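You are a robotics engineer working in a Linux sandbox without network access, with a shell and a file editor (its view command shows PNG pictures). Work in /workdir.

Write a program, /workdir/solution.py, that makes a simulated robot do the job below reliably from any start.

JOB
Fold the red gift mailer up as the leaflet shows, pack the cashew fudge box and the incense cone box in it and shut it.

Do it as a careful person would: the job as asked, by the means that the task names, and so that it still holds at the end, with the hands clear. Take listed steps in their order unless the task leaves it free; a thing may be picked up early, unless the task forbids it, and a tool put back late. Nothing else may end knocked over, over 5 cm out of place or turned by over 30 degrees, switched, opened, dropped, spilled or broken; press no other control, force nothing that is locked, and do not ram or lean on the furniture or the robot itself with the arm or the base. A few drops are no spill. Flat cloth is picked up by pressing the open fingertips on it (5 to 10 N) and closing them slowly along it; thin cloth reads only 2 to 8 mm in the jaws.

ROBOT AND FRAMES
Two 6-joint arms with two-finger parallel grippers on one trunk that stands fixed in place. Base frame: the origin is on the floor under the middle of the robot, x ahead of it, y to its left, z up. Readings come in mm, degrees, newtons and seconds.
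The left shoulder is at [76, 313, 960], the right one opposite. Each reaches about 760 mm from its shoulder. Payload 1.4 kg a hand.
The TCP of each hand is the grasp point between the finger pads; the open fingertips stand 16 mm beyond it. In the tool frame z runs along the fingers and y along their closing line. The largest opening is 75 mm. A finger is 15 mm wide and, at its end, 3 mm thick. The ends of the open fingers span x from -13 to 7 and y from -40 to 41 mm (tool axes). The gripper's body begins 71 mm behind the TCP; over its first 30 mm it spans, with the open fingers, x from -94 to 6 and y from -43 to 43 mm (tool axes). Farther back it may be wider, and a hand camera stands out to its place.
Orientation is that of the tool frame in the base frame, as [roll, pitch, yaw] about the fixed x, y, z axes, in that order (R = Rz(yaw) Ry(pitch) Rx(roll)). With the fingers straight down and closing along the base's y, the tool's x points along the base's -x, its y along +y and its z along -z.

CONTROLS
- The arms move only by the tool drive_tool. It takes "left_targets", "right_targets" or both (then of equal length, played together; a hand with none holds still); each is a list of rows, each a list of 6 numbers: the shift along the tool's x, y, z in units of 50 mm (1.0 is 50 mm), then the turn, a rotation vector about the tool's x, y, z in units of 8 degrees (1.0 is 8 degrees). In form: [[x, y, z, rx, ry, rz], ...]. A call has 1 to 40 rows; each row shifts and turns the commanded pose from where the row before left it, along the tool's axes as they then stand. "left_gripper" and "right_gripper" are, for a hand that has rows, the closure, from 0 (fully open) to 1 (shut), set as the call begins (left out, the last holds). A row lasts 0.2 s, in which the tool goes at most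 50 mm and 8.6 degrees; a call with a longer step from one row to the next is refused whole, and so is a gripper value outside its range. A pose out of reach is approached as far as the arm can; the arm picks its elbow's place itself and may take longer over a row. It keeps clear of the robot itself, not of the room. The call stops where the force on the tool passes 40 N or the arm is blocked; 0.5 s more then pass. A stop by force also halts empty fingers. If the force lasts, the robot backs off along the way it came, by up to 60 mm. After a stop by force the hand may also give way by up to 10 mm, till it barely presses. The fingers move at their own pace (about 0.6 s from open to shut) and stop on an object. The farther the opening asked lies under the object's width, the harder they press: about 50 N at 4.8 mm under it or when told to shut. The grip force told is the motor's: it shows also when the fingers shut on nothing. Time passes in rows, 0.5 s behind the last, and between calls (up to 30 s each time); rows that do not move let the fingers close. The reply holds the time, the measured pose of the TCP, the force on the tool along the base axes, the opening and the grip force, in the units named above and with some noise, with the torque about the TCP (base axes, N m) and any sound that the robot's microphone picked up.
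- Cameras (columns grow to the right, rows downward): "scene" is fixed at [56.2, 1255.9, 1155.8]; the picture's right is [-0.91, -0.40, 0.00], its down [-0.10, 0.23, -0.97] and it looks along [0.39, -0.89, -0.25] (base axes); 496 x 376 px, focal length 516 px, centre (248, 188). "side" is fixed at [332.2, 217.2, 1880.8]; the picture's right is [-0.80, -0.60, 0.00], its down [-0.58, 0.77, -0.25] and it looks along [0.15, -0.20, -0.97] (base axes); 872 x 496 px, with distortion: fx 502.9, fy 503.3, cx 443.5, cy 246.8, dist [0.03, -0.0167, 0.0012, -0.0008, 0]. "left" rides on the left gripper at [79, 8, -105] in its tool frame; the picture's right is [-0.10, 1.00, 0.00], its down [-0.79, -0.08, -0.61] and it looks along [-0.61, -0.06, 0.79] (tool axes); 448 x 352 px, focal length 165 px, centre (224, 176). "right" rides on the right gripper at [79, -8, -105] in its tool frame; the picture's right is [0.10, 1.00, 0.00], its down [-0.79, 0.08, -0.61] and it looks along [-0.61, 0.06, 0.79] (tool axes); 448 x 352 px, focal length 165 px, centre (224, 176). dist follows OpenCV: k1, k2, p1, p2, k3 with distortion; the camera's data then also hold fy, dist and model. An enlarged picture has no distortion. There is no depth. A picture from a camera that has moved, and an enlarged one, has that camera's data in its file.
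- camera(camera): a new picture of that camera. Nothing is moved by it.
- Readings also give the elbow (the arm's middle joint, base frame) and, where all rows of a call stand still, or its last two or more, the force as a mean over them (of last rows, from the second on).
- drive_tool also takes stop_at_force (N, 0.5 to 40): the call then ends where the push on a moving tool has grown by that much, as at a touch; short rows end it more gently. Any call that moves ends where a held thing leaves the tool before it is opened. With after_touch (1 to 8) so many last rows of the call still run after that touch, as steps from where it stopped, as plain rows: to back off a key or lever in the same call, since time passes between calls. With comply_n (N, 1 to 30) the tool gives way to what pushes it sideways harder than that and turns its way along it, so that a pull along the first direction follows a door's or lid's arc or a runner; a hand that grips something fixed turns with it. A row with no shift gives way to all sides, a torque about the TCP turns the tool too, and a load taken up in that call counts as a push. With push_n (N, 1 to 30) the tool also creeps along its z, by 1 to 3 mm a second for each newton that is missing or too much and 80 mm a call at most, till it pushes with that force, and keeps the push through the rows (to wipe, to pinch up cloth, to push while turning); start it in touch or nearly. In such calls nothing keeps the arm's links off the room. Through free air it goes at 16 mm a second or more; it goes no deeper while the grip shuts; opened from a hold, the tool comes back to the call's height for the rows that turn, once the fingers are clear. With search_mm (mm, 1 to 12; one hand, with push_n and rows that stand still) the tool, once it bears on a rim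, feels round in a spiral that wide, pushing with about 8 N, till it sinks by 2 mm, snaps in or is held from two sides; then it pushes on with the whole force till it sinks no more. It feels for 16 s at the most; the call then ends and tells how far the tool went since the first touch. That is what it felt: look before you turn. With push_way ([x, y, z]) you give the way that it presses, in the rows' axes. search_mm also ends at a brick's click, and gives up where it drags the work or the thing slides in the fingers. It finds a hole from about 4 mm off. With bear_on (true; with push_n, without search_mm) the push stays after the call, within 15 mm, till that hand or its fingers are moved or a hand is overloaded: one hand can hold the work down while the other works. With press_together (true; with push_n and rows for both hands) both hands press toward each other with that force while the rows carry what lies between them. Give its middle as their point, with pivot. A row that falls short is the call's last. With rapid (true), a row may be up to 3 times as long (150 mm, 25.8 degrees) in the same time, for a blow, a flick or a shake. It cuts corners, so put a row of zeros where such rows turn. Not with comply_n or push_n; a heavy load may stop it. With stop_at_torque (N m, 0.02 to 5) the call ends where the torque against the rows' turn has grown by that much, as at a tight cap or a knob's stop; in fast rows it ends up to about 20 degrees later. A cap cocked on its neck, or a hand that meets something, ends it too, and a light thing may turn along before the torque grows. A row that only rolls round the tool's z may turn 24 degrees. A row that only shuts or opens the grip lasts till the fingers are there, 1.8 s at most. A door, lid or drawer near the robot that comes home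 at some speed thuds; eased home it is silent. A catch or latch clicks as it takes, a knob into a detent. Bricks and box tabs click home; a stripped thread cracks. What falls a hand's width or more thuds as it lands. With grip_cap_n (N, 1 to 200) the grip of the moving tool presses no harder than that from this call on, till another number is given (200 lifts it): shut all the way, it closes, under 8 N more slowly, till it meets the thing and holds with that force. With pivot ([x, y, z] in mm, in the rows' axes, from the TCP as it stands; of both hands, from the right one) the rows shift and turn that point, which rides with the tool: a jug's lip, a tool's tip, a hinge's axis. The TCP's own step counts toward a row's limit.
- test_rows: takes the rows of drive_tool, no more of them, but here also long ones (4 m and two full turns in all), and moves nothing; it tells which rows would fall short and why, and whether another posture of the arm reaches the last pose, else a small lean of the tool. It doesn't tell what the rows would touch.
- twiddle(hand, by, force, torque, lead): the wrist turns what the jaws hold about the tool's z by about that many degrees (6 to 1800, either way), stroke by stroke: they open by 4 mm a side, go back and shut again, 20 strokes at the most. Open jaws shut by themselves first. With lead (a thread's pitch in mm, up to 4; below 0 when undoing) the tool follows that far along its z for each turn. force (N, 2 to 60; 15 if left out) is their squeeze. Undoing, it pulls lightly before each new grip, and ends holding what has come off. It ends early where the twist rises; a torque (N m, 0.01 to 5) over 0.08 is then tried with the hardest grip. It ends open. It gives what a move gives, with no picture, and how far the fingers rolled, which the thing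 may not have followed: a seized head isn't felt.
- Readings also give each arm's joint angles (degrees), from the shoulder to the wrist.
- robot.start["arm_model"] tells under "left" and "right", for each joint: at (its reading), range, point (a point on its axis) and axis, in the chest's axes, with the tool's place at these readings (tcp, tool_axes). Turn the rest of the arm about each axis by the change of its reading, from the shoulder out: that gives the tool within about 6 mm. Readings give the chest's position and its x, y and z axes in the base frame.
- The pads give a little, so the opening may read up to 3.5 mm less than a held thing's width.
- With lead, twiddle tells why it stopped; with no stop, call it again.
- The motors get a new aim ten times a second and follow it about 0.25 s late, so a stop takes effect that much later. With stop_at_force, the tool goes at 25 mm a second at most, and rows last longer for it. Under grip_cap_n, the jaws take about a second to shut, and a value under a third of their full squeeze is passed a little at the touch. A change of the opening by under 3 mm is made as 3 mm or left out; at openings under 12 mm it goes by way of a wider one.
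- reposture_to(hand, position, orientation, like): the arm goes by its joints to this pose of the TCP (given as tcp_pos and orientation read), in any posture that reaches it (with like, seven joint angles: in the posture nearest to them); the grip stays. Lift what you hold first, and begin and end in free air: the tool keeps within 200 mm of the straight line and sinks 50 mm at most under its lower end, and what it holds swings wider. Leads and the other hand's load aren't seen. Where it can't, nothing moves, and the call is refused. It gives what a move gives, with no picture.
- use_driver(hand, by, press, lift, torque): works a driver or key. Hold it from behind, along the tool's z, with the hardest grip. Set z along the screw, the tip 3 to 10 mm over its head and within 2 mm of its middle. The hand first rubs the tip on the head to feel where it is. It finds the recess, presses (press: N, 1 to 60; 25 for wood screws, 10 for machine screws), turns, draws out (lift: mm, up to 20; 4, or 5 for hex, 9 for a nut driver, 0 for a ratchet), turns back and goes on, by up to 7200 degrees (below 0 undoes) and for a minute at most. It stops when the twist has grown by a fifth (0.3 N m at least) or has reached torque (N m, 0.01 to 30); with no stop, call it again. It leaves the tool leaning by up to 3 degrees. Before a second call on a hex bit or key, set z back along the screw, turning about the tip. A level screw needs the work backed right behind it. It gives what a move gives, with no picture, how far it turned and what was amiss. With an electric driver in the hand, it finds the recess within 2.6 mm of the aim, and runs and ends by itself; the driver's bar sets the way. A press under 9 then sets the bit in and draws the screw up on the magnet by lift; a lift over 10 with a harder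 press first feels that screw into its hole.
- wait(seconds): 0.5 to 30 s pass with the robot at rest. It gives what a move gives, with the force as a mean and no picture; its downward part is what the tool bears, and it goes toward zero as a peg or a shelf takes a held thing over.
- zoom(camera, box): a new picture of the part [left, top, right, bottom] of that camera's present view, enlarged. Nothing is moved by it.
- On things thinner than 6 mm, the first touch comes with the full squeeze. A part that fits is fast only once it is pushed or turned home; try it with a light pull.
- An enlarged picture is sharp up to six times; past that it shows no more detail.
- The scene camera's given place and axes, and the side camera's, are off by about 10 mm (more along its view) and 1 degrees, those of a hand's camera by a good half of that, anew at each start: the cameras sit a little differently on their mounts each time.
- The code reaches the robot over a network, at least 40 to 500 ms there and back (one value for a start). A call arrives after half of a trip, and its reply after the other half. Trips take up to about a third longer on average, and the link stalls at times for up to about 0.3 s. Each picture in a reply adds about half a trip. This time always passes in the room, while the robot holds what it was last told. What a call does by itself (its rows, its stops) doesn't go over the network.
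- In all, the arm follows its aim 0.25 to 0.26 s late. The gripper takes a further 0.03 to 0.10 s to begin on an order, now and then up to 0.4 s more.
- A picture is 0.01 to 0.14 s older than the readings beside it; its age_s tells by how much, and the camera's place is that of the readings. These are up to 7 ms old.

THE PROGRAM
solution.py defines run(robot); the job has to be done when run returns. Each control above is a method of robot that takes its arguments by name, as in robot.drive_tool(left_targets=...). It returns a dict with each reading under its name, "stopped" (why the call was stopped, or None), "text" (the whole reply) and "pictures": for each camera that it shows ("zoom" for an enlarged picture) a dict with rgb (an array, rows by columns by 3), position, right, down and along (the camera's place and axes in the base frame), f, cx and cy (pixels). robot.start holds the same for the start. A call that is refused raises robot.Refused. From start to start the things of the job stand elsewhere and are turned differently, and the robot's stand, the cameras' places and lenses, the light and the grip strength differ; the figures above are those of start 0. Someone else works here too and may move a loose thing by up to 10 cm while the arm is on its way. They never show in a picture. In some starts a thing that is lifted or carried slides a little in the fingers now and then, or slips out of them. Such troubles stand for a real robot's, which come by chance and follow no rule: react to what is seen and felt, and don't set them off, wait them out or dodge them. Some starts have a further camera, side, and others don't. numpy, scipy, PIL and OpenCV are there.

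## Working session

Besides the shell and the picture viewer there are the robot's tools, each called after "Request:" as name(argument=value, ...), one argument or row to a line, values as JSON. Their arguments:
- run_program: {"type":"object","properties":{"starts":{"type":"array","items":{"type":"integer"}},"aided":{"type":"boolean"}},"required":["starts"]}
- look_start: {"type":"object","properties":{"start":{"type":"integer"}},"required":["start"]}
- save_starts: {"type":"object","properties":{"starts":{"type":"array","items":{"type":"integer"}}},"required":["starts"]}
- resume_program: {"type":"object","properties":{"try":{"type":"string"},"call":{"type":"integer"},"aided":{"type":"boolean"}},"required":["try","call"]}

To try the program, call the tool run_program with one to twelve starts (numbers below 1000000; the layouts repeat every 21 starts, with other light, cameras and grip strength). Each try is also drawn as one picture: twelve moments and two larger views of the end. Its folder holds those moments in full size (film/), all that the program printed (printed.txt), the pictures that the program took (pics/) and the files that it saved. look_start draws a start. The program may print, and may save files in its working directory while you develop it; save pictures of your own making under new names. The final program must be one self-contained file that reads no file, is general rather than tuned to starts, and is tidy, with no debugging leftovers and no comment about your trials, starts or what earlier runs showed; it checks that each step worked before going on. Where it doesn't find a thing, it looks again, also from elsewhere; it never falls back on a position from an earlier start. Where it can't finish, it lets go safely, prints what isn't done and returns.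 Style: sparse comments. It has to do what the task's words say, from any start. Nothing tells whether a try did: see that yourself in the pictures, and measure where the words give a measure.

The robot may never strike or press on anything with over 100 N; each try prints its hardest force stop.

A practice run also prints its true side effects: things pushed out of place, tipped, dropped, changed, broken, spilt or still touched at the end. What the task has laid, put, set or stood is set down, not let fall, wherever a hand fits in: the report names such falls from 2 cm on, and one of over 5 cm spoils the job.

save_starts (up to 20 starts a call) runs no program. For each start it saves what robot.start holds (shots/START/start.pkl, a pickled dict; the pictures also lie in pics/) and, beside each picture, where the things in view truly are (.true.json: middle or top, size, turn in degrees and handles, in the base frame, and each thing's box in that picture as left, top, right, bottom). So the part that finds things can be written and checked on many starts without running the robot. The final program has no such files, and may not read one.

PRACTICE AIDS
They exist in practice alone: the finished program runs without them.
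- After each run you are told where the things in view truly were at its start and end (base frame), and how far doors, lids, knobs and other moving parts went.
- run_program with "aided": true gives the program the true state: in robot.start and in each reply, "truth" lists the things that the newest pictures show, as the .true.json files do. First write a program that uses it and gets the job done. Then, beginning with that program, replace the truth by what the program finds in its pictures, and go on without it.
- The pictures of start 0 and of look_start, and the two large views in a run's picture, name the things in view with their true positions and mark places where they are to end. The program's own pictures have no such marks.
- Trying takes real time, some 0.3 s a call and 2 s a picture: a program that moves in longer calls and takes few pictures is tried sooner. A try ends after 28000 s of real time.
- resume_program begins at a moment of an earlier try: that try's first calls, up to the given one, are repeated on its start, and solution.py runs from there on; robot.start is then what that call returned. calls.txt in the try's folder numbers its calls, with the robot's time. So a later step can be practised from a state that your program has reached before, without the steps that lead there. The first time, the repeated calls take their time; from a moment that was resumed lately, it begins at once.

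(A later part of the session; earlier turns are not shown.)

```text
truly, at the end (base frame, mm): red gift mailer middle [439.0, 189.0, 741.0], turned -11.0 degrees; cashew fudge box middle [453.0, 220.0, 752.0], turned -11.0 degrees; red gift mailer inside top [439.0, 193.0, 743.0], turned -11.0 degrees; incense cone box middle [443.0, 161.0, 751.0], turned -11.0 degrees; red gift mailer left wall top middle [340.0, 207.0, 805.0], turned to 90.0 degrees (shut 90.0, open 0.0); red gift mailer left back ear middle [346.0, 240.0, 771.0], turned to 89.6 degrees (shut 90.0, open 0.0); red gift mailer left lid wing middle [350.0, 206.0, 779.0], turned to 93.7 degrees (shut 90.0, open 0.0); red gift mailer left outer wall middle [337.0, 208.0, 773.0], turned to 89.6 degrees (shut 90.0, open 0.0); red gift mailer left inner wall middle [344.0, 207.0, 773.0], turned to 89.3 degrees (shut 90.0, open 0.0); red gift mailer left front ear middle [334.0, 174.0, 772.0], turned to 89.5 degrees (shut 90.0, open 0.0); red gift mailer lid middle [439.0, 189.0, 802.0], turned to 91.0 degrees (shut 90.0, open 0.0); red gift mailer back wall middle [450.0, 249.0, 773.0], turned to 91.2 degrees (shut 90.0, open 0.0); red gift mailer tuck flap middle [428.0, 131.0, 772.0], turned to 88.6 degrees (shut 90.0, open 0.0); red gift mailer front wall middle [427.0, 128.0, 773.0], turned to 89.2 degrees (shut 90.0, open 0.0); red gift mailer right wall top middle [537.0, 171.0, 805.0], turned to 90.1 degrees (shut 90.0, open 0.0); gold gift tray middle [384.0, -72.0, 746.0], turned 171.0 degrees
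truly, parts that move: red gift mailer left front ear turns from 90 (shut) to 0 (open) degrees: -0 at the start, -41.8 to 170.5 on the way, 89.5 at the end; red gift mailer front wall turns from 90 (shut) to 0 (open) degrees: 0 at the start, 0 to 152 on the way, 89.2 at the end; red gift mailer left outer wall turns from 90 (shut) to 0 (open) degrees: 0 at the start, -0.1 to 90.4 on the way, 89.6 at the end; red gift mailer right front ear turns from 90 (shut) to 0 (open) degrees: -0 at the start, -41.8 to 160.9 on the way, 89.5 at the end; red gift mailer left wall top turns from 90 (shut) to 0 (open) degrees: 0 at the start, 0 to 99.2 on the way, 90 at the end; red gift mailer left inner wall turns from 90 (shut) to 0 (open) degrees: 0 at the start, 0 to 107 on the way, 89.3 at the end; red gift mailer left back ear turns from 90 (shut) to 0 (open) degrees: 0 at the start, -67.5 to 157.2 on the way, 89.6 at the end; red gift mailer right wall top turns from 90 (shut) to 0 (open) degrees: 0 at the start, 0 to 99.2 on the way, 90.1 at the end

start 639: the program ran to its end; ended at 1100 s after 590 calls; force stops 0; side effects: none; picture: runs/096_start639/film.png
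truly, at the start (base frame, mm): red gift mailer middle [415.0, 355.0, 741.0], turned -148.0 degrees; cashew fudge box middle [334.0, -117.0, 753.0], turned -99.0 degrees; red gift mailer inside top [417.0, 351.0, 743.0], turned -148.0 degrees; incense cone box middle [427.0, -128.0, 752.0], turned -94.0 degrees; gold gift tray middle [379.0, -122.0, 746.0], turned -97.0 degrees; red gift mailer right front ear middle [258.0, 366.0, 741.0], turned to -0.0 degrees (shut 90.0, open 0.0); red gift mailer right lid wing middle [414.0, 136.0, 741.0], turned to 0.0 degrees (shut 90.0, open 0.0); red gift mailer right back ear middle [355.0, 210.0, 741.0], turned to 0.0 degrees (shut 90.0, open 0.0); red gift mailer front wall middle [366.0, 434.0, 741.0], turned to 0.0 degrees (shut 90.0, open 0.0); red gift mailer right inner wall middle [241.0, 248.0, 741.0], turned to 0.0 degrees (shut 90.0, open 0.0); red gift mailer right wall top middle [270.0, 266.0, 741.0], turned to 0.0 degrees (shut 90.0, open 0.0); red gift mailer right outer wall middle [300.0, 284.0, 741.0], turned to 0.0 degrees (shut 90.0, open 0.0); red gift mailer left front ear middle [475.0, 500.0, 741.0], turned to -0.0 degrees (shut 90.0, open 0.0); red gift mailer lid middle [512.0, 198.0, 741.0], turned to 0.0 degrees (shut 90.0, open 0.0); red gift mailer tuck flap middle [558.0, 123.0, 741.0], turned to -0.0 degrees (shut 90.0, open 0.0); red gift mailer back wall middle [464.0, 275.0, 741.0], turned to -0.0 degrees (shut 90.0, open 0.0)
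truly, at the end (base frame, mm): red gift mailer middle [442.0, 197.0, 741.0], turned -9.0 degrees; cashew fudge box middle [459.0, 226.0, 752.0], turned -10.0 degrees; red gift mailer inside top [442.0, 201.0, 743.0], turned -9.0 degrees; incense cone box middle [450.0, 167.0, 751.0], turned -7.0 degrees; red gift mailer left wall top middle [343.0, 213.0, 805.0], turned to 88.8 degrees (shut 90.0, open 0.0); red gift mailer left back ear middle [348.0, 246.0, 771.0], turned to 89.6 degrees (shut 90.0, open 0.0); red gift mailer left lid wing middle [352.0, 211.0, 779.0], turned to 93.8 degrees (shut 90.0, open 0.0); red gift mailer left outer wall middle [339.0, 213.0, 773.0], turned to 89.6 degrees (shut 90.0, open 0.0); red gift mailer left inner wall middle [346.0, 212.0, 774.0], turned to 90.6 degrees (shut 90.0, open 0.0); red gift mailer left front ear middle [337.0, 179.0, 772.0], turned to 89.5 degrees (shut 90.0, open 0.0); red gift mailer lid middle [442.0, 197.0, 802.0], turned to 91.0 degrees (shut 90.0, open 0.0); red gift mailer back wall middle [451.0, 257.0, 773.0], turned to 91.2 degrees (shut 90.0, open 0.0); red gift mailer tuck flap middle [433.0, 139.0, 772.0], turned to 88.6 degrees (shut 90.0, open 0.0); red gift mailer front wall middle [432.0, 136.0, 773.0], turned to 89.2 degrees (shut 90.0, open 0.0); gold gift tray middle [379.0, -122.0, 746.0], turned -97.0 degrees; red gift mailer right wall top middle [541.0, 182.0, 805.0], turned to 89.4 degrees (shut 90.0, open 0.0)
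truly, parts that move: red gift mailer right front ear turns from 90 (shut) to 0 (open) degrees: -0 at the start, -38.2 to 166.1 on the way, 89.5 at the end; red gift mailer right lid wing turns from 90 (shut) to 0 (open) degrees: 0 at the start, 0 to 172 on the way, 94.5 at the end; red gift mailer right back ear turns from 90 (shut) to 0 (open) degrees: 0 at the start, -58.6 to 154.4 on the way, 89.5 at the end; red gift mailer front wall turns from 90 (shut) to 0 (open) degrees: 0 at the start, 0 to 151.3 on the way, 89.2 at the end; red gift mailer right inner wall turns from 90 (shut) to 0 (open) degrees: 0 at the start, 0 to 110.3 on the way, 90 at the end; red gift mailer right wall top turns from 90 (shut) to 0 (open) degrees: 0 at the start, 0 to 95.8 on the way, 89.4 at the end; red gift mailer right outer wall turns from 90 (shut) to 0 (open) degrees: 0 at the start, 0 to 90.4 on the way, 89.6 at the end; red gift mailer left front ear turns from 90 (shut) to 0 (open) degrees: -0 at the start, -38.2 to 169.4 on the way, 89.5 at the end

start 640: the program ran to its end; ended at 1108 s after 629 calls; force stops 0; side effects: none; picture: runs/096_start640/film.png
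truly, at the start (base frame, mm): red gift mailer middle [501.0, 197.0, 741.0], turned -133.0 degrees; cashew fudge box middle [454.0, -196.0, 753.0], turned 78.0 degrees; red gift mailer inside top [504.0, 194.0, 743.0], turned -133.0 degrees; incense cone box middle [362.0, -180.0, 752.0], turned 83.0 degrees; red gift mailer right front ear middle [347.0, 167.0, 741.0], turned to -0.0 degrees (shut 90.0, open 0.0); red gift mailer front wall middle [434.0, 260.0, 741.0], turned to 0.0 degrees (shut 90.0, open 0.0); red gift mailer right outer wall middle [409.0, 98.0, 741.0], turned to 0.0 degrees (shut 90.0, open 0.0); red gift mailer right wall top middle [385.0, 73.0, 741.0], turned to 0.0 degrees (shut 90.0, open 0.0); red gift mailer right inner wall middle [361.0, 48.0, 741.0], turned to 0.0 degrees (shut 90.0, open 0.0); red gift mailer right back ear middle [481.0, 41.0, 741.0], turned to 0.0 degrees (shut 90.0, open 0.0); red gift mailer left front ear middle [522.0, 352.0, 741.0], turned to -0.0 degrees (shut 90.0, open 0.0); red gift mailer back wall middle [569.0, 133.0, 741.0], turned to -0.0 degrees (shut 90.0, open 0.0); red gift mailer left outer wall middle [594.0, 295.0, 741.0], turned to 0.0 degrees (shut 90.0, open 0.0); gold gift tray middle [410.0, -188.0, 746.0], turned 80.0 degrees; red gift mailer left wall top middle [618.0, 320.0, 741.0], turned to 0.0 degrees (shut 90.0, open 0.0); red gift mailer right lid wing middle [557.0, -15.0, 741.0], turned to 0.0 degrees (shut 90.0, open 0.0)
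truly, at the end (base frame, mm): red gift mailer middle [433.0, 197.0, 741.0], turned -8.0 degrees; cashew fudge box middle [444.0, 227.0, 752.0], turned 174.0 degrees; incense cone box middle [441.0, 169.0, 751.0], turned 173.0 degrees; red gift mailer left wall top middle [334.0, 212.0, 805.0], turned to 89.3 degrees (shut 90.0, open 0.0); red gift mailer left back ear middle [339.0, 245.0, 771.0], turned to 89.6 degrees (shut 90.0, open 0.0); red gift mailer left lid wing middle [344.0, 210.0, 779.0], turned to 95.1 degrees (shut 90.0, open 0.0); red gift mailer left outer wall middle [331.0, 212.0, 773.0], turned to 89.6 degrees (shut 90.0, open 0.0); red gift mailer left inner wall middle [338.0, 211.0, 774.0], turned to 90.0 degrees (shut 90.0, open 0.0); red gift mailer left front ear middle [329.0, 178.0, 772.0], turned to 89.5 degrees (shut 90.0, open 0.0); red gift mailer lid middle [433.0, 197.0, 802.0], turned to 91.0 degrees (shut 90.0, open 0.0); red gift mailer back wall middle [442.0, 257.0, 773.0], turned to 91.2 degrees (shut 90.0, open 0.0); gold gift tray middle [408.0, -188.0, 746.0], turned 80.0 degrees; red gift mailer tuck flap middle [425.0, 139.0, 772.0], turned to 88.6 degrees (shut 90.0, open 0.0); red gift mailer front wall middle [424.0, 136.0, 773.0], turned to 89.2 degrees (shut 90.0, open 0.0); red gift mailer right wall top middle [532.0, 182.0, 805.0], turned to 90.2 degrees (shut 90.0, open 0.0); red gift mailer right lid wing middle [523.0, 184.0, 779.0], turned to 94.0 degrees (shut 90.0, open 0.0)
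truly, parts that move: red gift mailer right front ear turns from 90 (shut) to 0 (open) degrees: -0 at the start, -32 to 164.9 on the way, 89.5 at the end; red gift mailer front wall turns from 90 (shut) to 0 (open) degrees: 0 at the start, 0 to 150.1 on the way, 89.2 at the end; red gift mailer right outer wall turns from 90 (shut) to 0 (open) degrees: 0 at the start, 0 to 90.4 on the way, 89.6 at the end; red gift mailer right wall top turns from 90 (shut) to 0 (open) degrees: 0 at the start, -0.1 to 98 on the way, 90.2 at the end; red gift mailer right inner wall turns from 90 (shut) to 0 (open) degrees: 0 at the start, 0 to 112.3 on the way, 89.2 at the end; red gift mailer right back ear turns from 90 (shut) to 0 (open) degrees: 0 at the start, -63.6 to 149.4 on the way, 89.5 at the end; red gift mailer left front ear turns from 90 (shut) to 0 (open) degrees: -0 at the start, -32 to 172 on the way, 89.5 at the end; red gift mailer back wall turns from 90 (shut) to 0 (open) degrees: -0 at the start, -0 to 156.4 on the way, 91.2 at the end

start 641: the program ran to its end; ended at 728 s after 401 calls; force stops 0; side effects: none; picture: runs/096_start641/film.png
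truly, at the start (base frame, mm): red gift mailer middle [390.0, 39.0, 741.0], turned -13.0 degrees; cashew fudge box middle [333.0, -386.0, 753.0], turned -77.0 degrees; red gift mailer inside top [391.0, 43.0, 743.0], turned -13.0 degrees; incense cone box middle [423.0, -362.0, 752.0], turned -72.0 degrees; gold gift tray middle [377.0, -374.0, 746.0], turned -75.0 degrees; red gift mailer left lid wing middle [321.0, 246.0, 741.0], turned to 0.0 degrees (shut 90.0, open 0.0); red gift mailer tuck flap middle [453.0, 304.0, 741.0], turned to -0.0 degrees (shut 90.0, open 0.0); red gift mailer lid middle [433.0, 219.0, 741.0], turned to 0.0 degrees (shut 90.0, open 0.0); red gift mailer left back ear middle [287.0, 158.0, 741.0], turned to 0.0 degrees (shut 90.0, open 0.0); red gift mailer front wall middle [369.0, -51.0, 741.0], turned to 0.0 degrees (shut 90.0, open 0.0); red gift mailer right front ear middle [493.0, -79.0, 741.0], turned to -0.0 degrees (shut 90.0, open 0.0); red gift mailer back wall middle [412.0, 130.0, 741.0], turned to -0.0 degrees (shut 90.0, open 0.0); red gift mailer left front ear middle [245.0, -21.0, 741.0], turned to -0.0 degrees (shut 90.0, open 0.0); teal t-shirt middle [661.0, -452.0, 772.0], its own corners (two of the hem, then the upper outer ends) [[665.0, -531.0, 741.0], [657.0, -459.0, 741.0], [759.0, -403.0, 741.0], [584.0, -507.0, 741.0]], the middle of its top edge [683.0, -368.0, 745.0], 20% lying open; red gift mailer right lid wing middle [545.0, 193.0, 741.0], turned to 0.0 degrees (shut 90.0, open 0.0); red gift mailer left wall top middle [225.0, 78.0, 741.0], turned to -0.0 degrees (shut 90.0, open 0.0)
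truly, at the end (base frame, mm): red gift mailer middle [375.0, 255.0, 741.0], turned -94.0 degrees; cashew fudge box middle [333.0, -386.0, 753.0], turned -77.0 degrees; red gift mailer inside top [379.0, 255.0, 743.0], turned -94.0 degrees; incense cone box middle [423.0, -362.0, 752.0], turned -72.0 degrees; red gift mailer tuck flap middle [455.0, 250.0, 951.0], turned to -0.7 degrees (shut 90.0, open 0.0); red gift mailer lid middle [447.0, 250.0, 864.0], turned to -0.0 degrees (shut 90.0, open 0.0); red gift mailer left lid wing middle [454.0, 366.0, 865.0], turned to 0.1 degrees (shut 90.0, open 0.0); red gift mailer front wall middle [313.0, 259.0, 773.0], turned to 89.3 degrees (shut 90.0, open 0.0); red gift mailer left front ear middle [346.0, 351.0, 772.0], turned to 102.2 degrees (shut 90.0, open 0.0); red gift mailer right lid wing middle [440.0, 135.0, 865.0], turned to 0.1 degrees (shut 90.0, open 0.0); red gift mailer right front ear middle [334.0, 155.0, 772.0], turned to 85.4 degrees (shut 90.0, open 0.0); red gift mailer left back ear middle [418.0, 354.0, 774.0], turned to 85.6 degrees (shut 90.0, open 0.0); red gift mailer back wall middle [439.0, 251.0, 773.0], turned to 85.0 degrees (shut 90.0, open 0.0); gold gift tray middle [377.0, -374.0, 746.0], turned -75.0 degrees; red gift mailer left outer wall middle [383.0, 390.0, 742.0], turned to 0.1 degrees (shut 90.0, open 0.0); red gift mailer right back ear middle [405.0, 149.0, 774.0], turned to 81.0 degrees (shut 90.0, open 0.0)
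truly, parts that move: red gift mailer left lid wing turns from 90 (shut) to 0 (open) degrees: 0 at the start, 0 to 0.1 on the way, 0.1 at the end; red gift mailer tuck flap turns from 90 (shut) to 0 (open) degrees: -0 at the start, -0.7 to 3.8 on the way, -0.7 at the end; red gift mailer lid turns from 90 (shut) to 0 (open) degrees: 0 at the start, -2.8 to 12.2 on the way, -0 at the end; red gift mailer left back ear turns from 90 (shut) to 0 (open) degrees: 0 at the start, -76 to 165.1 on the way, 85.6 at the end; red gift mailer front wall turns from 90 (shut) to 0 (open) degrees: 0 at the start, 0 to 151.4 on the way, 89.3 at the end; red gift mailer right front ear turns from 90 (shut) to 0 (open) degrees: -0 at the start, -36 to 162.3 on the way, 85.4 at the end; red gift mailer back wall turns from 90 (shut) to 0 (open) degrees: -0 at the start, -0 to 162.7 on the way, 85 at the end; red gift mailer left front ear turns from 90 (shut) to 0 (open) degrees: -0 at the start, -36 to 172 on the way, 102.2 at the end

start 644: the program ran to its end; ended at 1158 s after 550 calls; force stops 0; side effects: none; picture: runs/096_start644/film.png
truly, at the start (base frame, mm): red gift mailer middle [395.0, 202.0, 741.0], turned 0.0 degrees; cashew fudge box middle [389.0, -85.0, 753.0], turned 72.0 degrees; red gift mailer inside top [395.0, 206.0, 743.0], turned 0.0 degrees; incense cone box middle [300.0, -59.0, 752.0], turned 77.0 degrees; gold gift tray middle [346.0, -72.0, 746.0], turned 74.0 degrees; red gift mailer back wall middle [395.0, 295.0, 741.0], turned to -0.0 degrees (shut 90.0, open 0.0); red gift mailer left back ear middle [268.0, 294.0, 741.0], turned to 0.0 degrees (shut 90.0, open 0.0); red gift mailer left outer wall middle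 [260.0, 203.0, 741.0], turned to -0.0 degrees (shut 90.0, open 0.0); red gift mailer front wall middle [395.0, 109.0, 741.0], turned to 0.0 degrees (shut 90.0, open 0.0); red gift mailer lid middle [396.0, 387.0, 741.0], turned to 0.0 degrees (shut 90.0, open 0.0); red gift mailer left wall top middle [225.0, 203.0, 741.0], turned to -0.0 degrees (shut 90.0, open 0.0); red gift mailer right back ear middle [523.0, 293.0, 741.0], turned to 0.0 degrees (shut 90.0, open 0.0); red gift mailer right outer wall middle [530.0, 202.0, 741.0], turned to 0.0 degrees (shut 90.0, open 0.0); red gift mailer left lid wing middle [280.0, 388.0, 741.0], turned to 0.0 degrees (shut 90.0, open 0.0); red gift mailer left front ear middle [267.0, 111.0, 741.0], turned to -0.0 degrees (shut 90.0, open 0.0); red gift mailer left inner wall middle [191.0, 203.0, 741.0], turned to -0.0 degrees (shut 90.0, open 0.0)
truly, at the end (base frame, mm): red gift mailer middle [434.0, 203.0, 741.0], turned -9.0 degrees; red gift mailer inside top [435.0, 207.0, 743.0], turned -9.0 degrees; incense cone box middle [440.0, 173.0, 751.0], turned 173.0 degrees; red gift mailer left wall top middle [336.0, 219.0, 805.0], turned to 90.2 degrees (shut 90.0, open 0.0); red gift mailer left back ear middle [341.0, 252.0, 771.0], turned to 89.6 degrees (shut 90.0, open 0.0); red gift mailer left lid wing middle [345.0, 218.0, 779.0], turned to 94.2 degrees (shut 90.0, open 0.0); red gift mailer left outer wall middle [332.0, 220.0, 773.0], turned to 89.6 degrees (shut 90.0, open 0.0); red gift mailer left inner wall middle [339.0, 218.0, 773.0], turned to 89.2 degrees (shut 90.0, open 0.0); red gift mailer left front ear middle [330.0, 185.0, 772.0], turned to 89.5 degrees (shut 90.0, open 0.0); red gift mailer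 lid middle [435.0, 203.0, 802.0], turned to 91.0 degrees (shut 90.0, open 0.0); red gift mailer back wall middle [444.0, 263.0, 773.0], turned to 91.2 degrees (shut 90.0, open 0.0); red gift mailer tuck flap middle [425.0, 145.0, 772.0], turned to 88.6 degrees (shut 90.0, open 0.0); red gift mailer front wall middle [424.0, 142.0, 773.0], turned to 89.2 degrees (shut 90.0, open 0.0); red gift mailer right wall top middle [533.0, 186.0, 804.0], turned to 90.7 degrees (shut 90.0, open 0.0); gold gift tray middle [348.0, -69.0, 746.0], turned 74.0 degrees; red gift mailer right lid wing middle [524.0, 188.0, 779.0], turned to 93.9 degrees (shut 90.0, open 0.0)
truly, parts that move: red gift mailer back wall turns from 90 (shut) to 0 (open) degrees: -0 at the start, -0 to 162.3 on the way, 91.2 at the end; red gift mailer left back ear turns from 90 (shut) to 0 (open) degrees: 0 at the start, -73.1 to 152.6 on the way, 89.6 at the end; red gift mailer left outer wall turns from 90 (shut) to 0 (open) degrees: -0 at the start, -0 to 90.4 on the way, 89.6 at the end; red gift mailer front wall turns from 90 (shut) to 0 (open) degrees: 0 at the start, 0 to 151.5 on the way, 89.2 at the end; red gift mailer lid turns from 90 (shut) to 0 (open) degrees: 0 at the start, -7.2 to 91 on the way, 91 at the end; red gift mailer left wall top turns from 90 (shut) to 0 (open) degrees: -0 at the start, -0 to 99.8 on the way, 90.2 at the end; red gift mailer right back ear turns from 90 (shut) to 0 (open) degrees: 0 at the start, -73.1 to 160 on the way, 89.5 at the end; red gift mailer right outer wall turns from 90 (shut) to 0 (open) degrees: 0 at the start, 0 to 90.4 on the way, 89.6 at the end

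start 645: the program ran to its end; ended at 1094 s after 588 calls; force stops 0; side effects: none; picture: runs/096_start645/film.png
truly, at the start (base frame, mm): red gift mailer middle [409.0, 59.0, 741.0], turned -99.0 degrees; cashew fudge box middle [378.0, -343.0, 753.0], turned -124.0 degrees; red gift mailer inside top [413.0, 58.0, 743.0], turned -99.0 degrees; incense cone box middle [456.0, -393.0, 752.0], turned -119.0 degrees; red gift mailer left inner wall middle [439.0, 261.0, 741.0], turned to 0.0 degrees (shut 90.0, open 0.0); red gift mailer right inner wall middle [378.0, -143.0, 741.0], turned to 0.0 degrees (shut 90.0, open 0.0); gold gift tray middle [416.0, -367.0, 746.0], turned -122.0 degrees; red gift mailer left front ear middle [337.0, 199.0, 741.0], turned to -0.0 degrees (shut 90.0, open 0.0); red gift mailer left wall top middle [434.0, 227.0, 741.0], turned to 0.0 degrees (shut 90.0, open 0.0); red gift mailer right wall top middle [383.0, -109.0, 741.0], turned to 0.0 degrees (shut 90.0, open 0.0); red gift mailer left outer wall middle [429.0, 192.0, 741.0], turned to 0.0 degrees (shut 90.0, open 0.0); red gift mailer right front ear middle [299.0, -53.0, 741.0], turned to -0.0 degrees (shut 90.0, open 0.0); red gift mailer right outer wall middle [388.0, -74.0, 741.0], turned to 0.0 degrees (shut 90.0, open 0.0); red gift mailer right back ear middle [480.0, -81.0, 741.0], turned to 0.0 degrees (shut 90.0, open 0.0); red gift mailer left back ear middle [519.0, 171.0, 741.0], turned to 0.0 degrees (shut 90.0, open 0.0); red gift mailer front wall middle [317.0, 73.0, 741.0], turned to 0.0 degrees (shut 90.0, open 0.0)
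truly, at the end (base frame, mm): red gift mailer middle [430.0, 208.0, 741.0], turned -9.0 degrees; cashew fudge box middle [440.0, 237.0, 752.0], turned -9.0 degrees; red gift mailer inside top [430.0, 212.0, 743.0], turned -9.0 degrees; incense cone box middle [432.0, 180.0, 751.0], turned -7.0 degrees; red gift mailer left wall top middle [331.0, 225.0, 805.0], turned to 89.1 degrees (shut 90.0, open 0.0); red gift mailer left back ear middle [337.0, 257.0, 771.0], turned to 89.6 degrees (shut 90.0, open 0.0); red gift mailer left lid wing middle [340.0, 223.0, 779.0], turned to 93.2 degrees (shut 90.0, open 0.0); red gift mailer left outer wall middle [328.0, 225.0, 773.0], turned to 89.6 degrees (shut 90.0, open 0.0); red gift mailer left inner wall middle [335.0, 224.0, 774.0], turned to 90.3 degrees (shut 90.0, open 0.0); red gift mailer left front ear middle [325.0, 191.0, 772.0], turned to 89.5 degrees (shut 90.0, open 0.0); red gift mailer lid middle [430.0, 208.0, 802.0], turned to 91.0 degrees (shut 90.0, open 0.0); red gift mailer back wall middle [440.0, 268.0, 773.0], turned to 91.2 degrees (shut 90.0, open 0.0); gold gift tray middle [416.0, -367.0, 746.0], turned -122.0 degrees; red gift mailer tuck flap middle [420.0, 150.0, 772.0], turned to 88.6 degrees (shut 90.0, open 0.0); red gift mailer front wall middle [420.0, 147.0, 773.0], turned to 89.2 degrees (shut 90.0, open 0.0); red gift mailer right wall top middle [529.0, 191.0, 804.0], turned to 91.1 degrees (shut 90.0, open 0.0)
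truly, parts that move: red gift mailer left inner wall turns from 90 (shut) to 0 (open) degrees: 0 at the start, 0 to 110.9 on the way, 90.3 at the end; red gift mailer right inner wall turns from 90 (shut) to 0 (open) degrees: 0 at the start, 0 to 109.4 on the way, 88.3 at the end; red gift mailer left front ear turns from 90 (shut) to 0 (open) degrees: -0 at the start, -35.7 to 170.5 on the way, 89.5 at the end; red gift mailer left wall top turns from 90 (shut) to 0 (open) degrees: 0 at the start, -0.1 to 99.4 on the way, 89.1 at the end; red gift mailer right wall top turns from 90 (shut) to 0 (open) degrees: 0 at the start, 0 to 97.9 on the way, 91.1 at the end; red gift mailer left outer wall turns from 90 (shut) to 0 (open) degrees: 0 at the start, 0 to 90.4 on the way, 89.6 at the end; red gift mailer right front ear turns from 90 (shut) to 0 (open) degrees: -0 at the start, -35.7 to 164 on the way, 89.5 at the end; red gift mailer right outer wall turns from 90 (shut) to 0 (open) degrees: 0 at the start, 0 to 90.4 on the way, 89.6 at the end

start 650: the program ran to its end; ended at 1049 s after 563 calls; force stops 0; side effects: none; picture: runs/096_start650/film.png
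truly, at the start (base frame, mm): red gift mailer middle [474.0, 186.0, 741.0], turned -21.0 degrees; cashew fudge box middle [513.0, -137.0, 753.0], turned 164.0 degrees; red gift mailer inside top [476.0, 190.0, 743.0], turned -21.0 degrees; incense cone box middle [491.0, -228.0, 752.0], turned 169.0 degrees; red gift mailer left outer wall middle [349.0, 236.0, 741.0], turned to 0.0 degrees (shut 90.0, open 0.0); red gift mailer left wall top middle [316.0, 248.0, 741.0], turned to 0.0 degrees (shut 90.0, open 0.0); red gift mailer left inner wall middle [284.0, 261.0, 741.0], turned to 0.0 degrees (shut 90.0, open 0.0); red gift mailer left back ear middle [389.0, 318.0, 741.0], turned to 0.0 degrees (shut 90.0, open 0.0); red gift mailer left front ear middle [322.0, 148.0, 741.0], turned to -0.0 degrees (shut 90.0, open 0.0); red gift mailer back wall middle [508.0, 273.0, 741.0], turned to -0.0 degrees (shut 90.0, open 0.0); red gift mailer front wall middle [440.0, 100.0, 741.0], turned to 0.0 degrees (shut 90.0, open 0.0); red gift mailer left lid wing middle [435.0, 401.0, 741.0], turned to 0.0 degrees (shut 90.0, open 0.0); red gift mailer lid middle [542.0, 358.0, 741.0], turned to 0.0 degrees (shut 90.0, open 0.0); red gift mailer right outer wall middle [600.0, 137.0, 741.0], turned to 0.0 degrees (shut 90.0, open 0.0); red gift mailer right back ear middle [626.0, 225.0, 741.0], turned to 0.0 degrees (shut 90.0, open 0.0); red gift mailer right front ear middle [559.0, 54.0, 741.0], turned to -0.0 degrees (shut 90.0, open 0.0)
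truly, at the end (base frame, mm): red gift mailer middle [418.0, 188.0, 741.0], turned -11.0 degrees; cashew fudge box middle [442.0, 215.0, 752.0], turned -11.0 degrees; incense cone box middle [428.0, 160.0, 751.0], turned -10.0 degrees; red gift mailer left wall top middle [320.0, 207.0, 805.0], turned to 89.6 degrees (shut 90.0, open 0.0); red gift mailer left back ear middle [326.0, 240.0, 771.0], turned to 89.6 degrees (shut 90.0, open 0.0); red gift mailer left lid wing middle [330.0, 205.0, 779.0], turned to 94.5 degrees (shut 90.0, open 0.0); red gift mailer left outer wall middle [317.0, 208.0, 773.0], turned to 89.6 degrees (shut 90.0, open 0.0); red gift mailer left inner wall middle [324.0, 206.0, 774.0], turned to 89.7 degrees (shut 90.0, open 0.0); red gift mailer left front ear middle [314.0, 173.0, 772.0], turned to 89.5 degrees (shut 90.0, open 0.0); red gift mailer lid middle [418.0, 189.0, 802.0], turned to 91.0 degrees (shut 90.0, open 0.0); red gift mailer back wall middle [430.0, 248.0, 773.0], turned to 91.2 degrees (shut 90.0, open 0.0); red gift mailer tuck flap middle [407.0, 130.0, 772.0], turned to 88.6 degrees (shut 90.0, open 0.0); red gift mailer front wall middle [407.0, 128.0, 773.0], turned to 89.2 degrees (shut 90.0, open 0.0); red gift mailer right wall top middle [517.0, 170.0, 805.0], turned to 90.4 degrees (shut 90.0, open 0.0); red gift mailer right lid wing middle [507.0, 172.0, 779.0], turned to 95.2 degrees (shut 90.0, open 0.0); red gift mailer right back ear middle [523.0, 202.0, 771.0], turned to 89.6 degrees (shut 90.0, open 0.0)
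truly, parts that move: red gift mailer left outer wall turns from 90 (shut) to 0 (open) degrees: 0 at the start, 0 to 90.4 on the way, 89.6 at the end; red gift mailer left wall top turns from 90 (shut) to 0 (open) degrees: 0 at the start, 0 to 99.6 on the way, 89.6 at the end; red gift mailer left inner wall turns from 90 (shut) to 0 (open) degrees: 0 at the start, 0 to 107.1 on the way, 89.7 at the end; red gift mailer left back ear turns from 90 (shut) to 0 (open) degrees: 0 at the start, -65.7 to 156.2 on the way, 89.6 at the end; red gift mailer left front ear turns from 90 (shut) to 0 (open) degrees: -0 at the start, -54.6 to 170.1 on the way, 89.5 at the end; red gift mailer back wall turns from 90 (shut) to 0 (open) degrees: -0 at the start, -0 to 159.6 on the way, 91.2 at the end; red gift mailer front wall turns from 90 (shut) to 0 (open) degrees: 0 at the start, 0 to 156.9 on the way, 89.2 at the end; red gift mailer left lid wing turns from 90 (shut) to 0 (open) degrees: 0 at the start, -0.4 to 172 on the way, 94.5 at the end
```

```bash
cd /workdir && ls runs | tail -30 && wc -l src/*.py
```

```text
093_start433
093_start435
093_start436
093_start438
093_start440
094_start421
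095_start505
095_start508
095_start511
095_start512
095_start513
095_start515
095_start516
095_start517
095_start518
095_start521
095_start522
095_start523
096_start630
096_start631
096_start632
096_start634
096_start635
096_start637
096_start639
096_start640
096_start641
096_start644
096_start645
096_start650
  138 src/a_core.py
  277 src/b_arm.py
   81 src/c_shape.py
  130 src/c_space.py
  291 src/d_sight.py
  160 src/e_gauge.py
  169 src/e_table.py
  175 src/f_job.py
  583 src/g_steps.py
 2004 total
```

```bash
cd /workdir && ls runs/096_start641 | head -80; tail -80 runs/096_start641/log.txt | cut -c1-260
```

```text
box_0052_c.bin
box_0052_i.bin
calls.txt
ck_1_52.bin
ck_2_63.bin
ck_3_84.bin
ck_4_101.bin
ck_5_126.bin
ck_6_155.bin
ck_7_183.bin
ck_8_198.bin
ck_9_225.bin
film
film.png
fit_0048.bin
fit_0050.bin
fit_0056.bin
fit_0063.bin
fit_0068.bin
fit_0084.bin
fit_0089.bin
fit_0101.bin
fit_0106.bin
fit_0126.bin
fit_0132.bin
fit_0155.bin
fit_0160.bin
fit_0166.bin
fit_0183.bin
fit_0198.bin
fit_0206.bin
fit_0225.bin
fit_0240.bin
fit_0252.bin
fit_0256.bin
fit_0274.bin
fit_0286.bin
fit_0290.bin
fit_0309.bin
fit_0321.bin
fit_0325.bin
fit_0344.bin
fit_0356.bin
fit_0360.bin
fit_0366.bin
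fit_0373.bin
fit_0392.bin
log.txt
pics
printed.txt
solution.py
trace.txt
NO SIDE
== 0 find the blank call 0 0s clock 0.0
48  look 398,35,-14 d3 q99
50  look 399,38,-13 d2 q99
52  box c None
52  box i None
[398.8  37.6] -13.2  z 737.446135646056 off (0, 0) edge 240 ['scene']
== 1 lay the blank ready call 52 128s clock 125.6
56  look 400,36,-14 d3 q94
63  look 432,177,-7 d17 q93
== 2 crease the front wall call 63 176s clock 148.8
68  look 429,176,-7 d4 q93
71   read -2/61.4 [-4.8 -3.6]
72   read 13/61.5 [-5.7 -0.4]
74   read 22/56.8 [-5.1  1.4]
79   read 39/47.5 [6.5 5.4]
84  look 428,176,-7 d1 q91 F=19
== 3 crease the back wall call 84 250s clock 195.4
89  look 428,179,-7 d3 q97
92   read 0/236.3 [-4.5 -3.5]
93   read 3/234.7 [-4.7  1.2]
95   read 4/217.4 [-1.   2.3]
101  look 430,178,-7 d2 q74 B=23
== 4 stand the back wall up call 101 311s clock 232.7
106  look 431,177,-7 d2 q87
110   read 103/58.6 [-1.1  3.6]
111   read 119/55.2 [-0.3  3.4]
112   read 131/54.4 [-0.7  4.5]
116   read 143/53.1 [-6.1 17.5]
117   read 148/52.5 [-5.9 23.6]
118   read 154/51.2 [-4.  30.3]
119   read 161/51.4 [-0.5 34.8]
120   read 166/51.6 [ 2.2 33.3]
126  look 429,173,-7 d4 q91 B=96 earBL=-40 earBR=-35
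== 5 stand the front wall up call 126 401s clock 285.6
132  look 427,175,-7 d3 q92
137   read 30/50.3 [-2.   4.1]
138   read 45/49.6 [-3.5  4. ]
139   read 50/45.8 [-3.8  5.3]
140   read 79/45.0 [0.3 5.9]
141   read 102/50.2 [0.6 5.1]
142   read 118/49.2 [0.1 4.7]
143   read 135/48.3 [-0.3  5.6]
146   read 153/48.9 [-4.9 15.2]
147   read 158/49.4 [-2.7 22.1]
148   read 160/49.4 [-2.2 24.4]
149   read 162/48.2 [-1.6 25.7]
155  look 433,193,-10 d25 q92 F=89 earFL=-17 earFR=-20
== 6 fold the back right ear in call 155 482s clock 339.7
160  look 432,192,-10 d2 q89
166  look 385,251,-93 d9 q87
183  look 384,252,-94 d3 q90 F=90 B=82 earBR=80
== 7 fold the front right ear in call 183 590s clock 381.3
198  look 384,252,-94 d1 q87 F=88 B=82 earFR=84
== 8 fold the back left ear in call 198 656s clock 404.5
206  look 381,251,-94 d3 q89
225  look 385,254,-94 d5 q82 F=89 B=87 earBL=86
== 9 fold the front left ear in call 225 759s clock 448.2
240  look 388,252,-94 d4 q80 F=88 B=87 earFL=-6
240   BACKOFF
252  look 387,252,-94 d2 q92 F=88 B=86 earFL=-14
256  look 385,253,-94 d2 q85
274  look 391,254,-94 d7 q84 F=89 B=87 earFL=-14
274   BACKOFF
286  look 390,251,-94 d4 q92 F=88 B=87 earFL=-15
290  look 388,253,-94 d2 q86
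309  look 391,255,-94 d4 q89 F=89 B=86 earFL=-3
309   BACKOFF
321  look 392,252,-94 d3 q92 F=88 B=86 earFL=-15
325  look 390,253,-94 d3 q85
344  look 395,256,-94 d6 q80 F=89 B=87 earFL=-4
344   BACKOFF
356  look 396,256,-94 d2 q92 F=88 B=86 earFL=-16
360  look 397,257,-94 d3 q88
366  look 384,249,-94 d8 q90
373  look 380,250,-94 d4 q86
392  look 385,252,-93 d6 q82 F=90 B=86 earFL=-5
GAVE UP 9
392   BACKOFF
END 9 401 1417s
```

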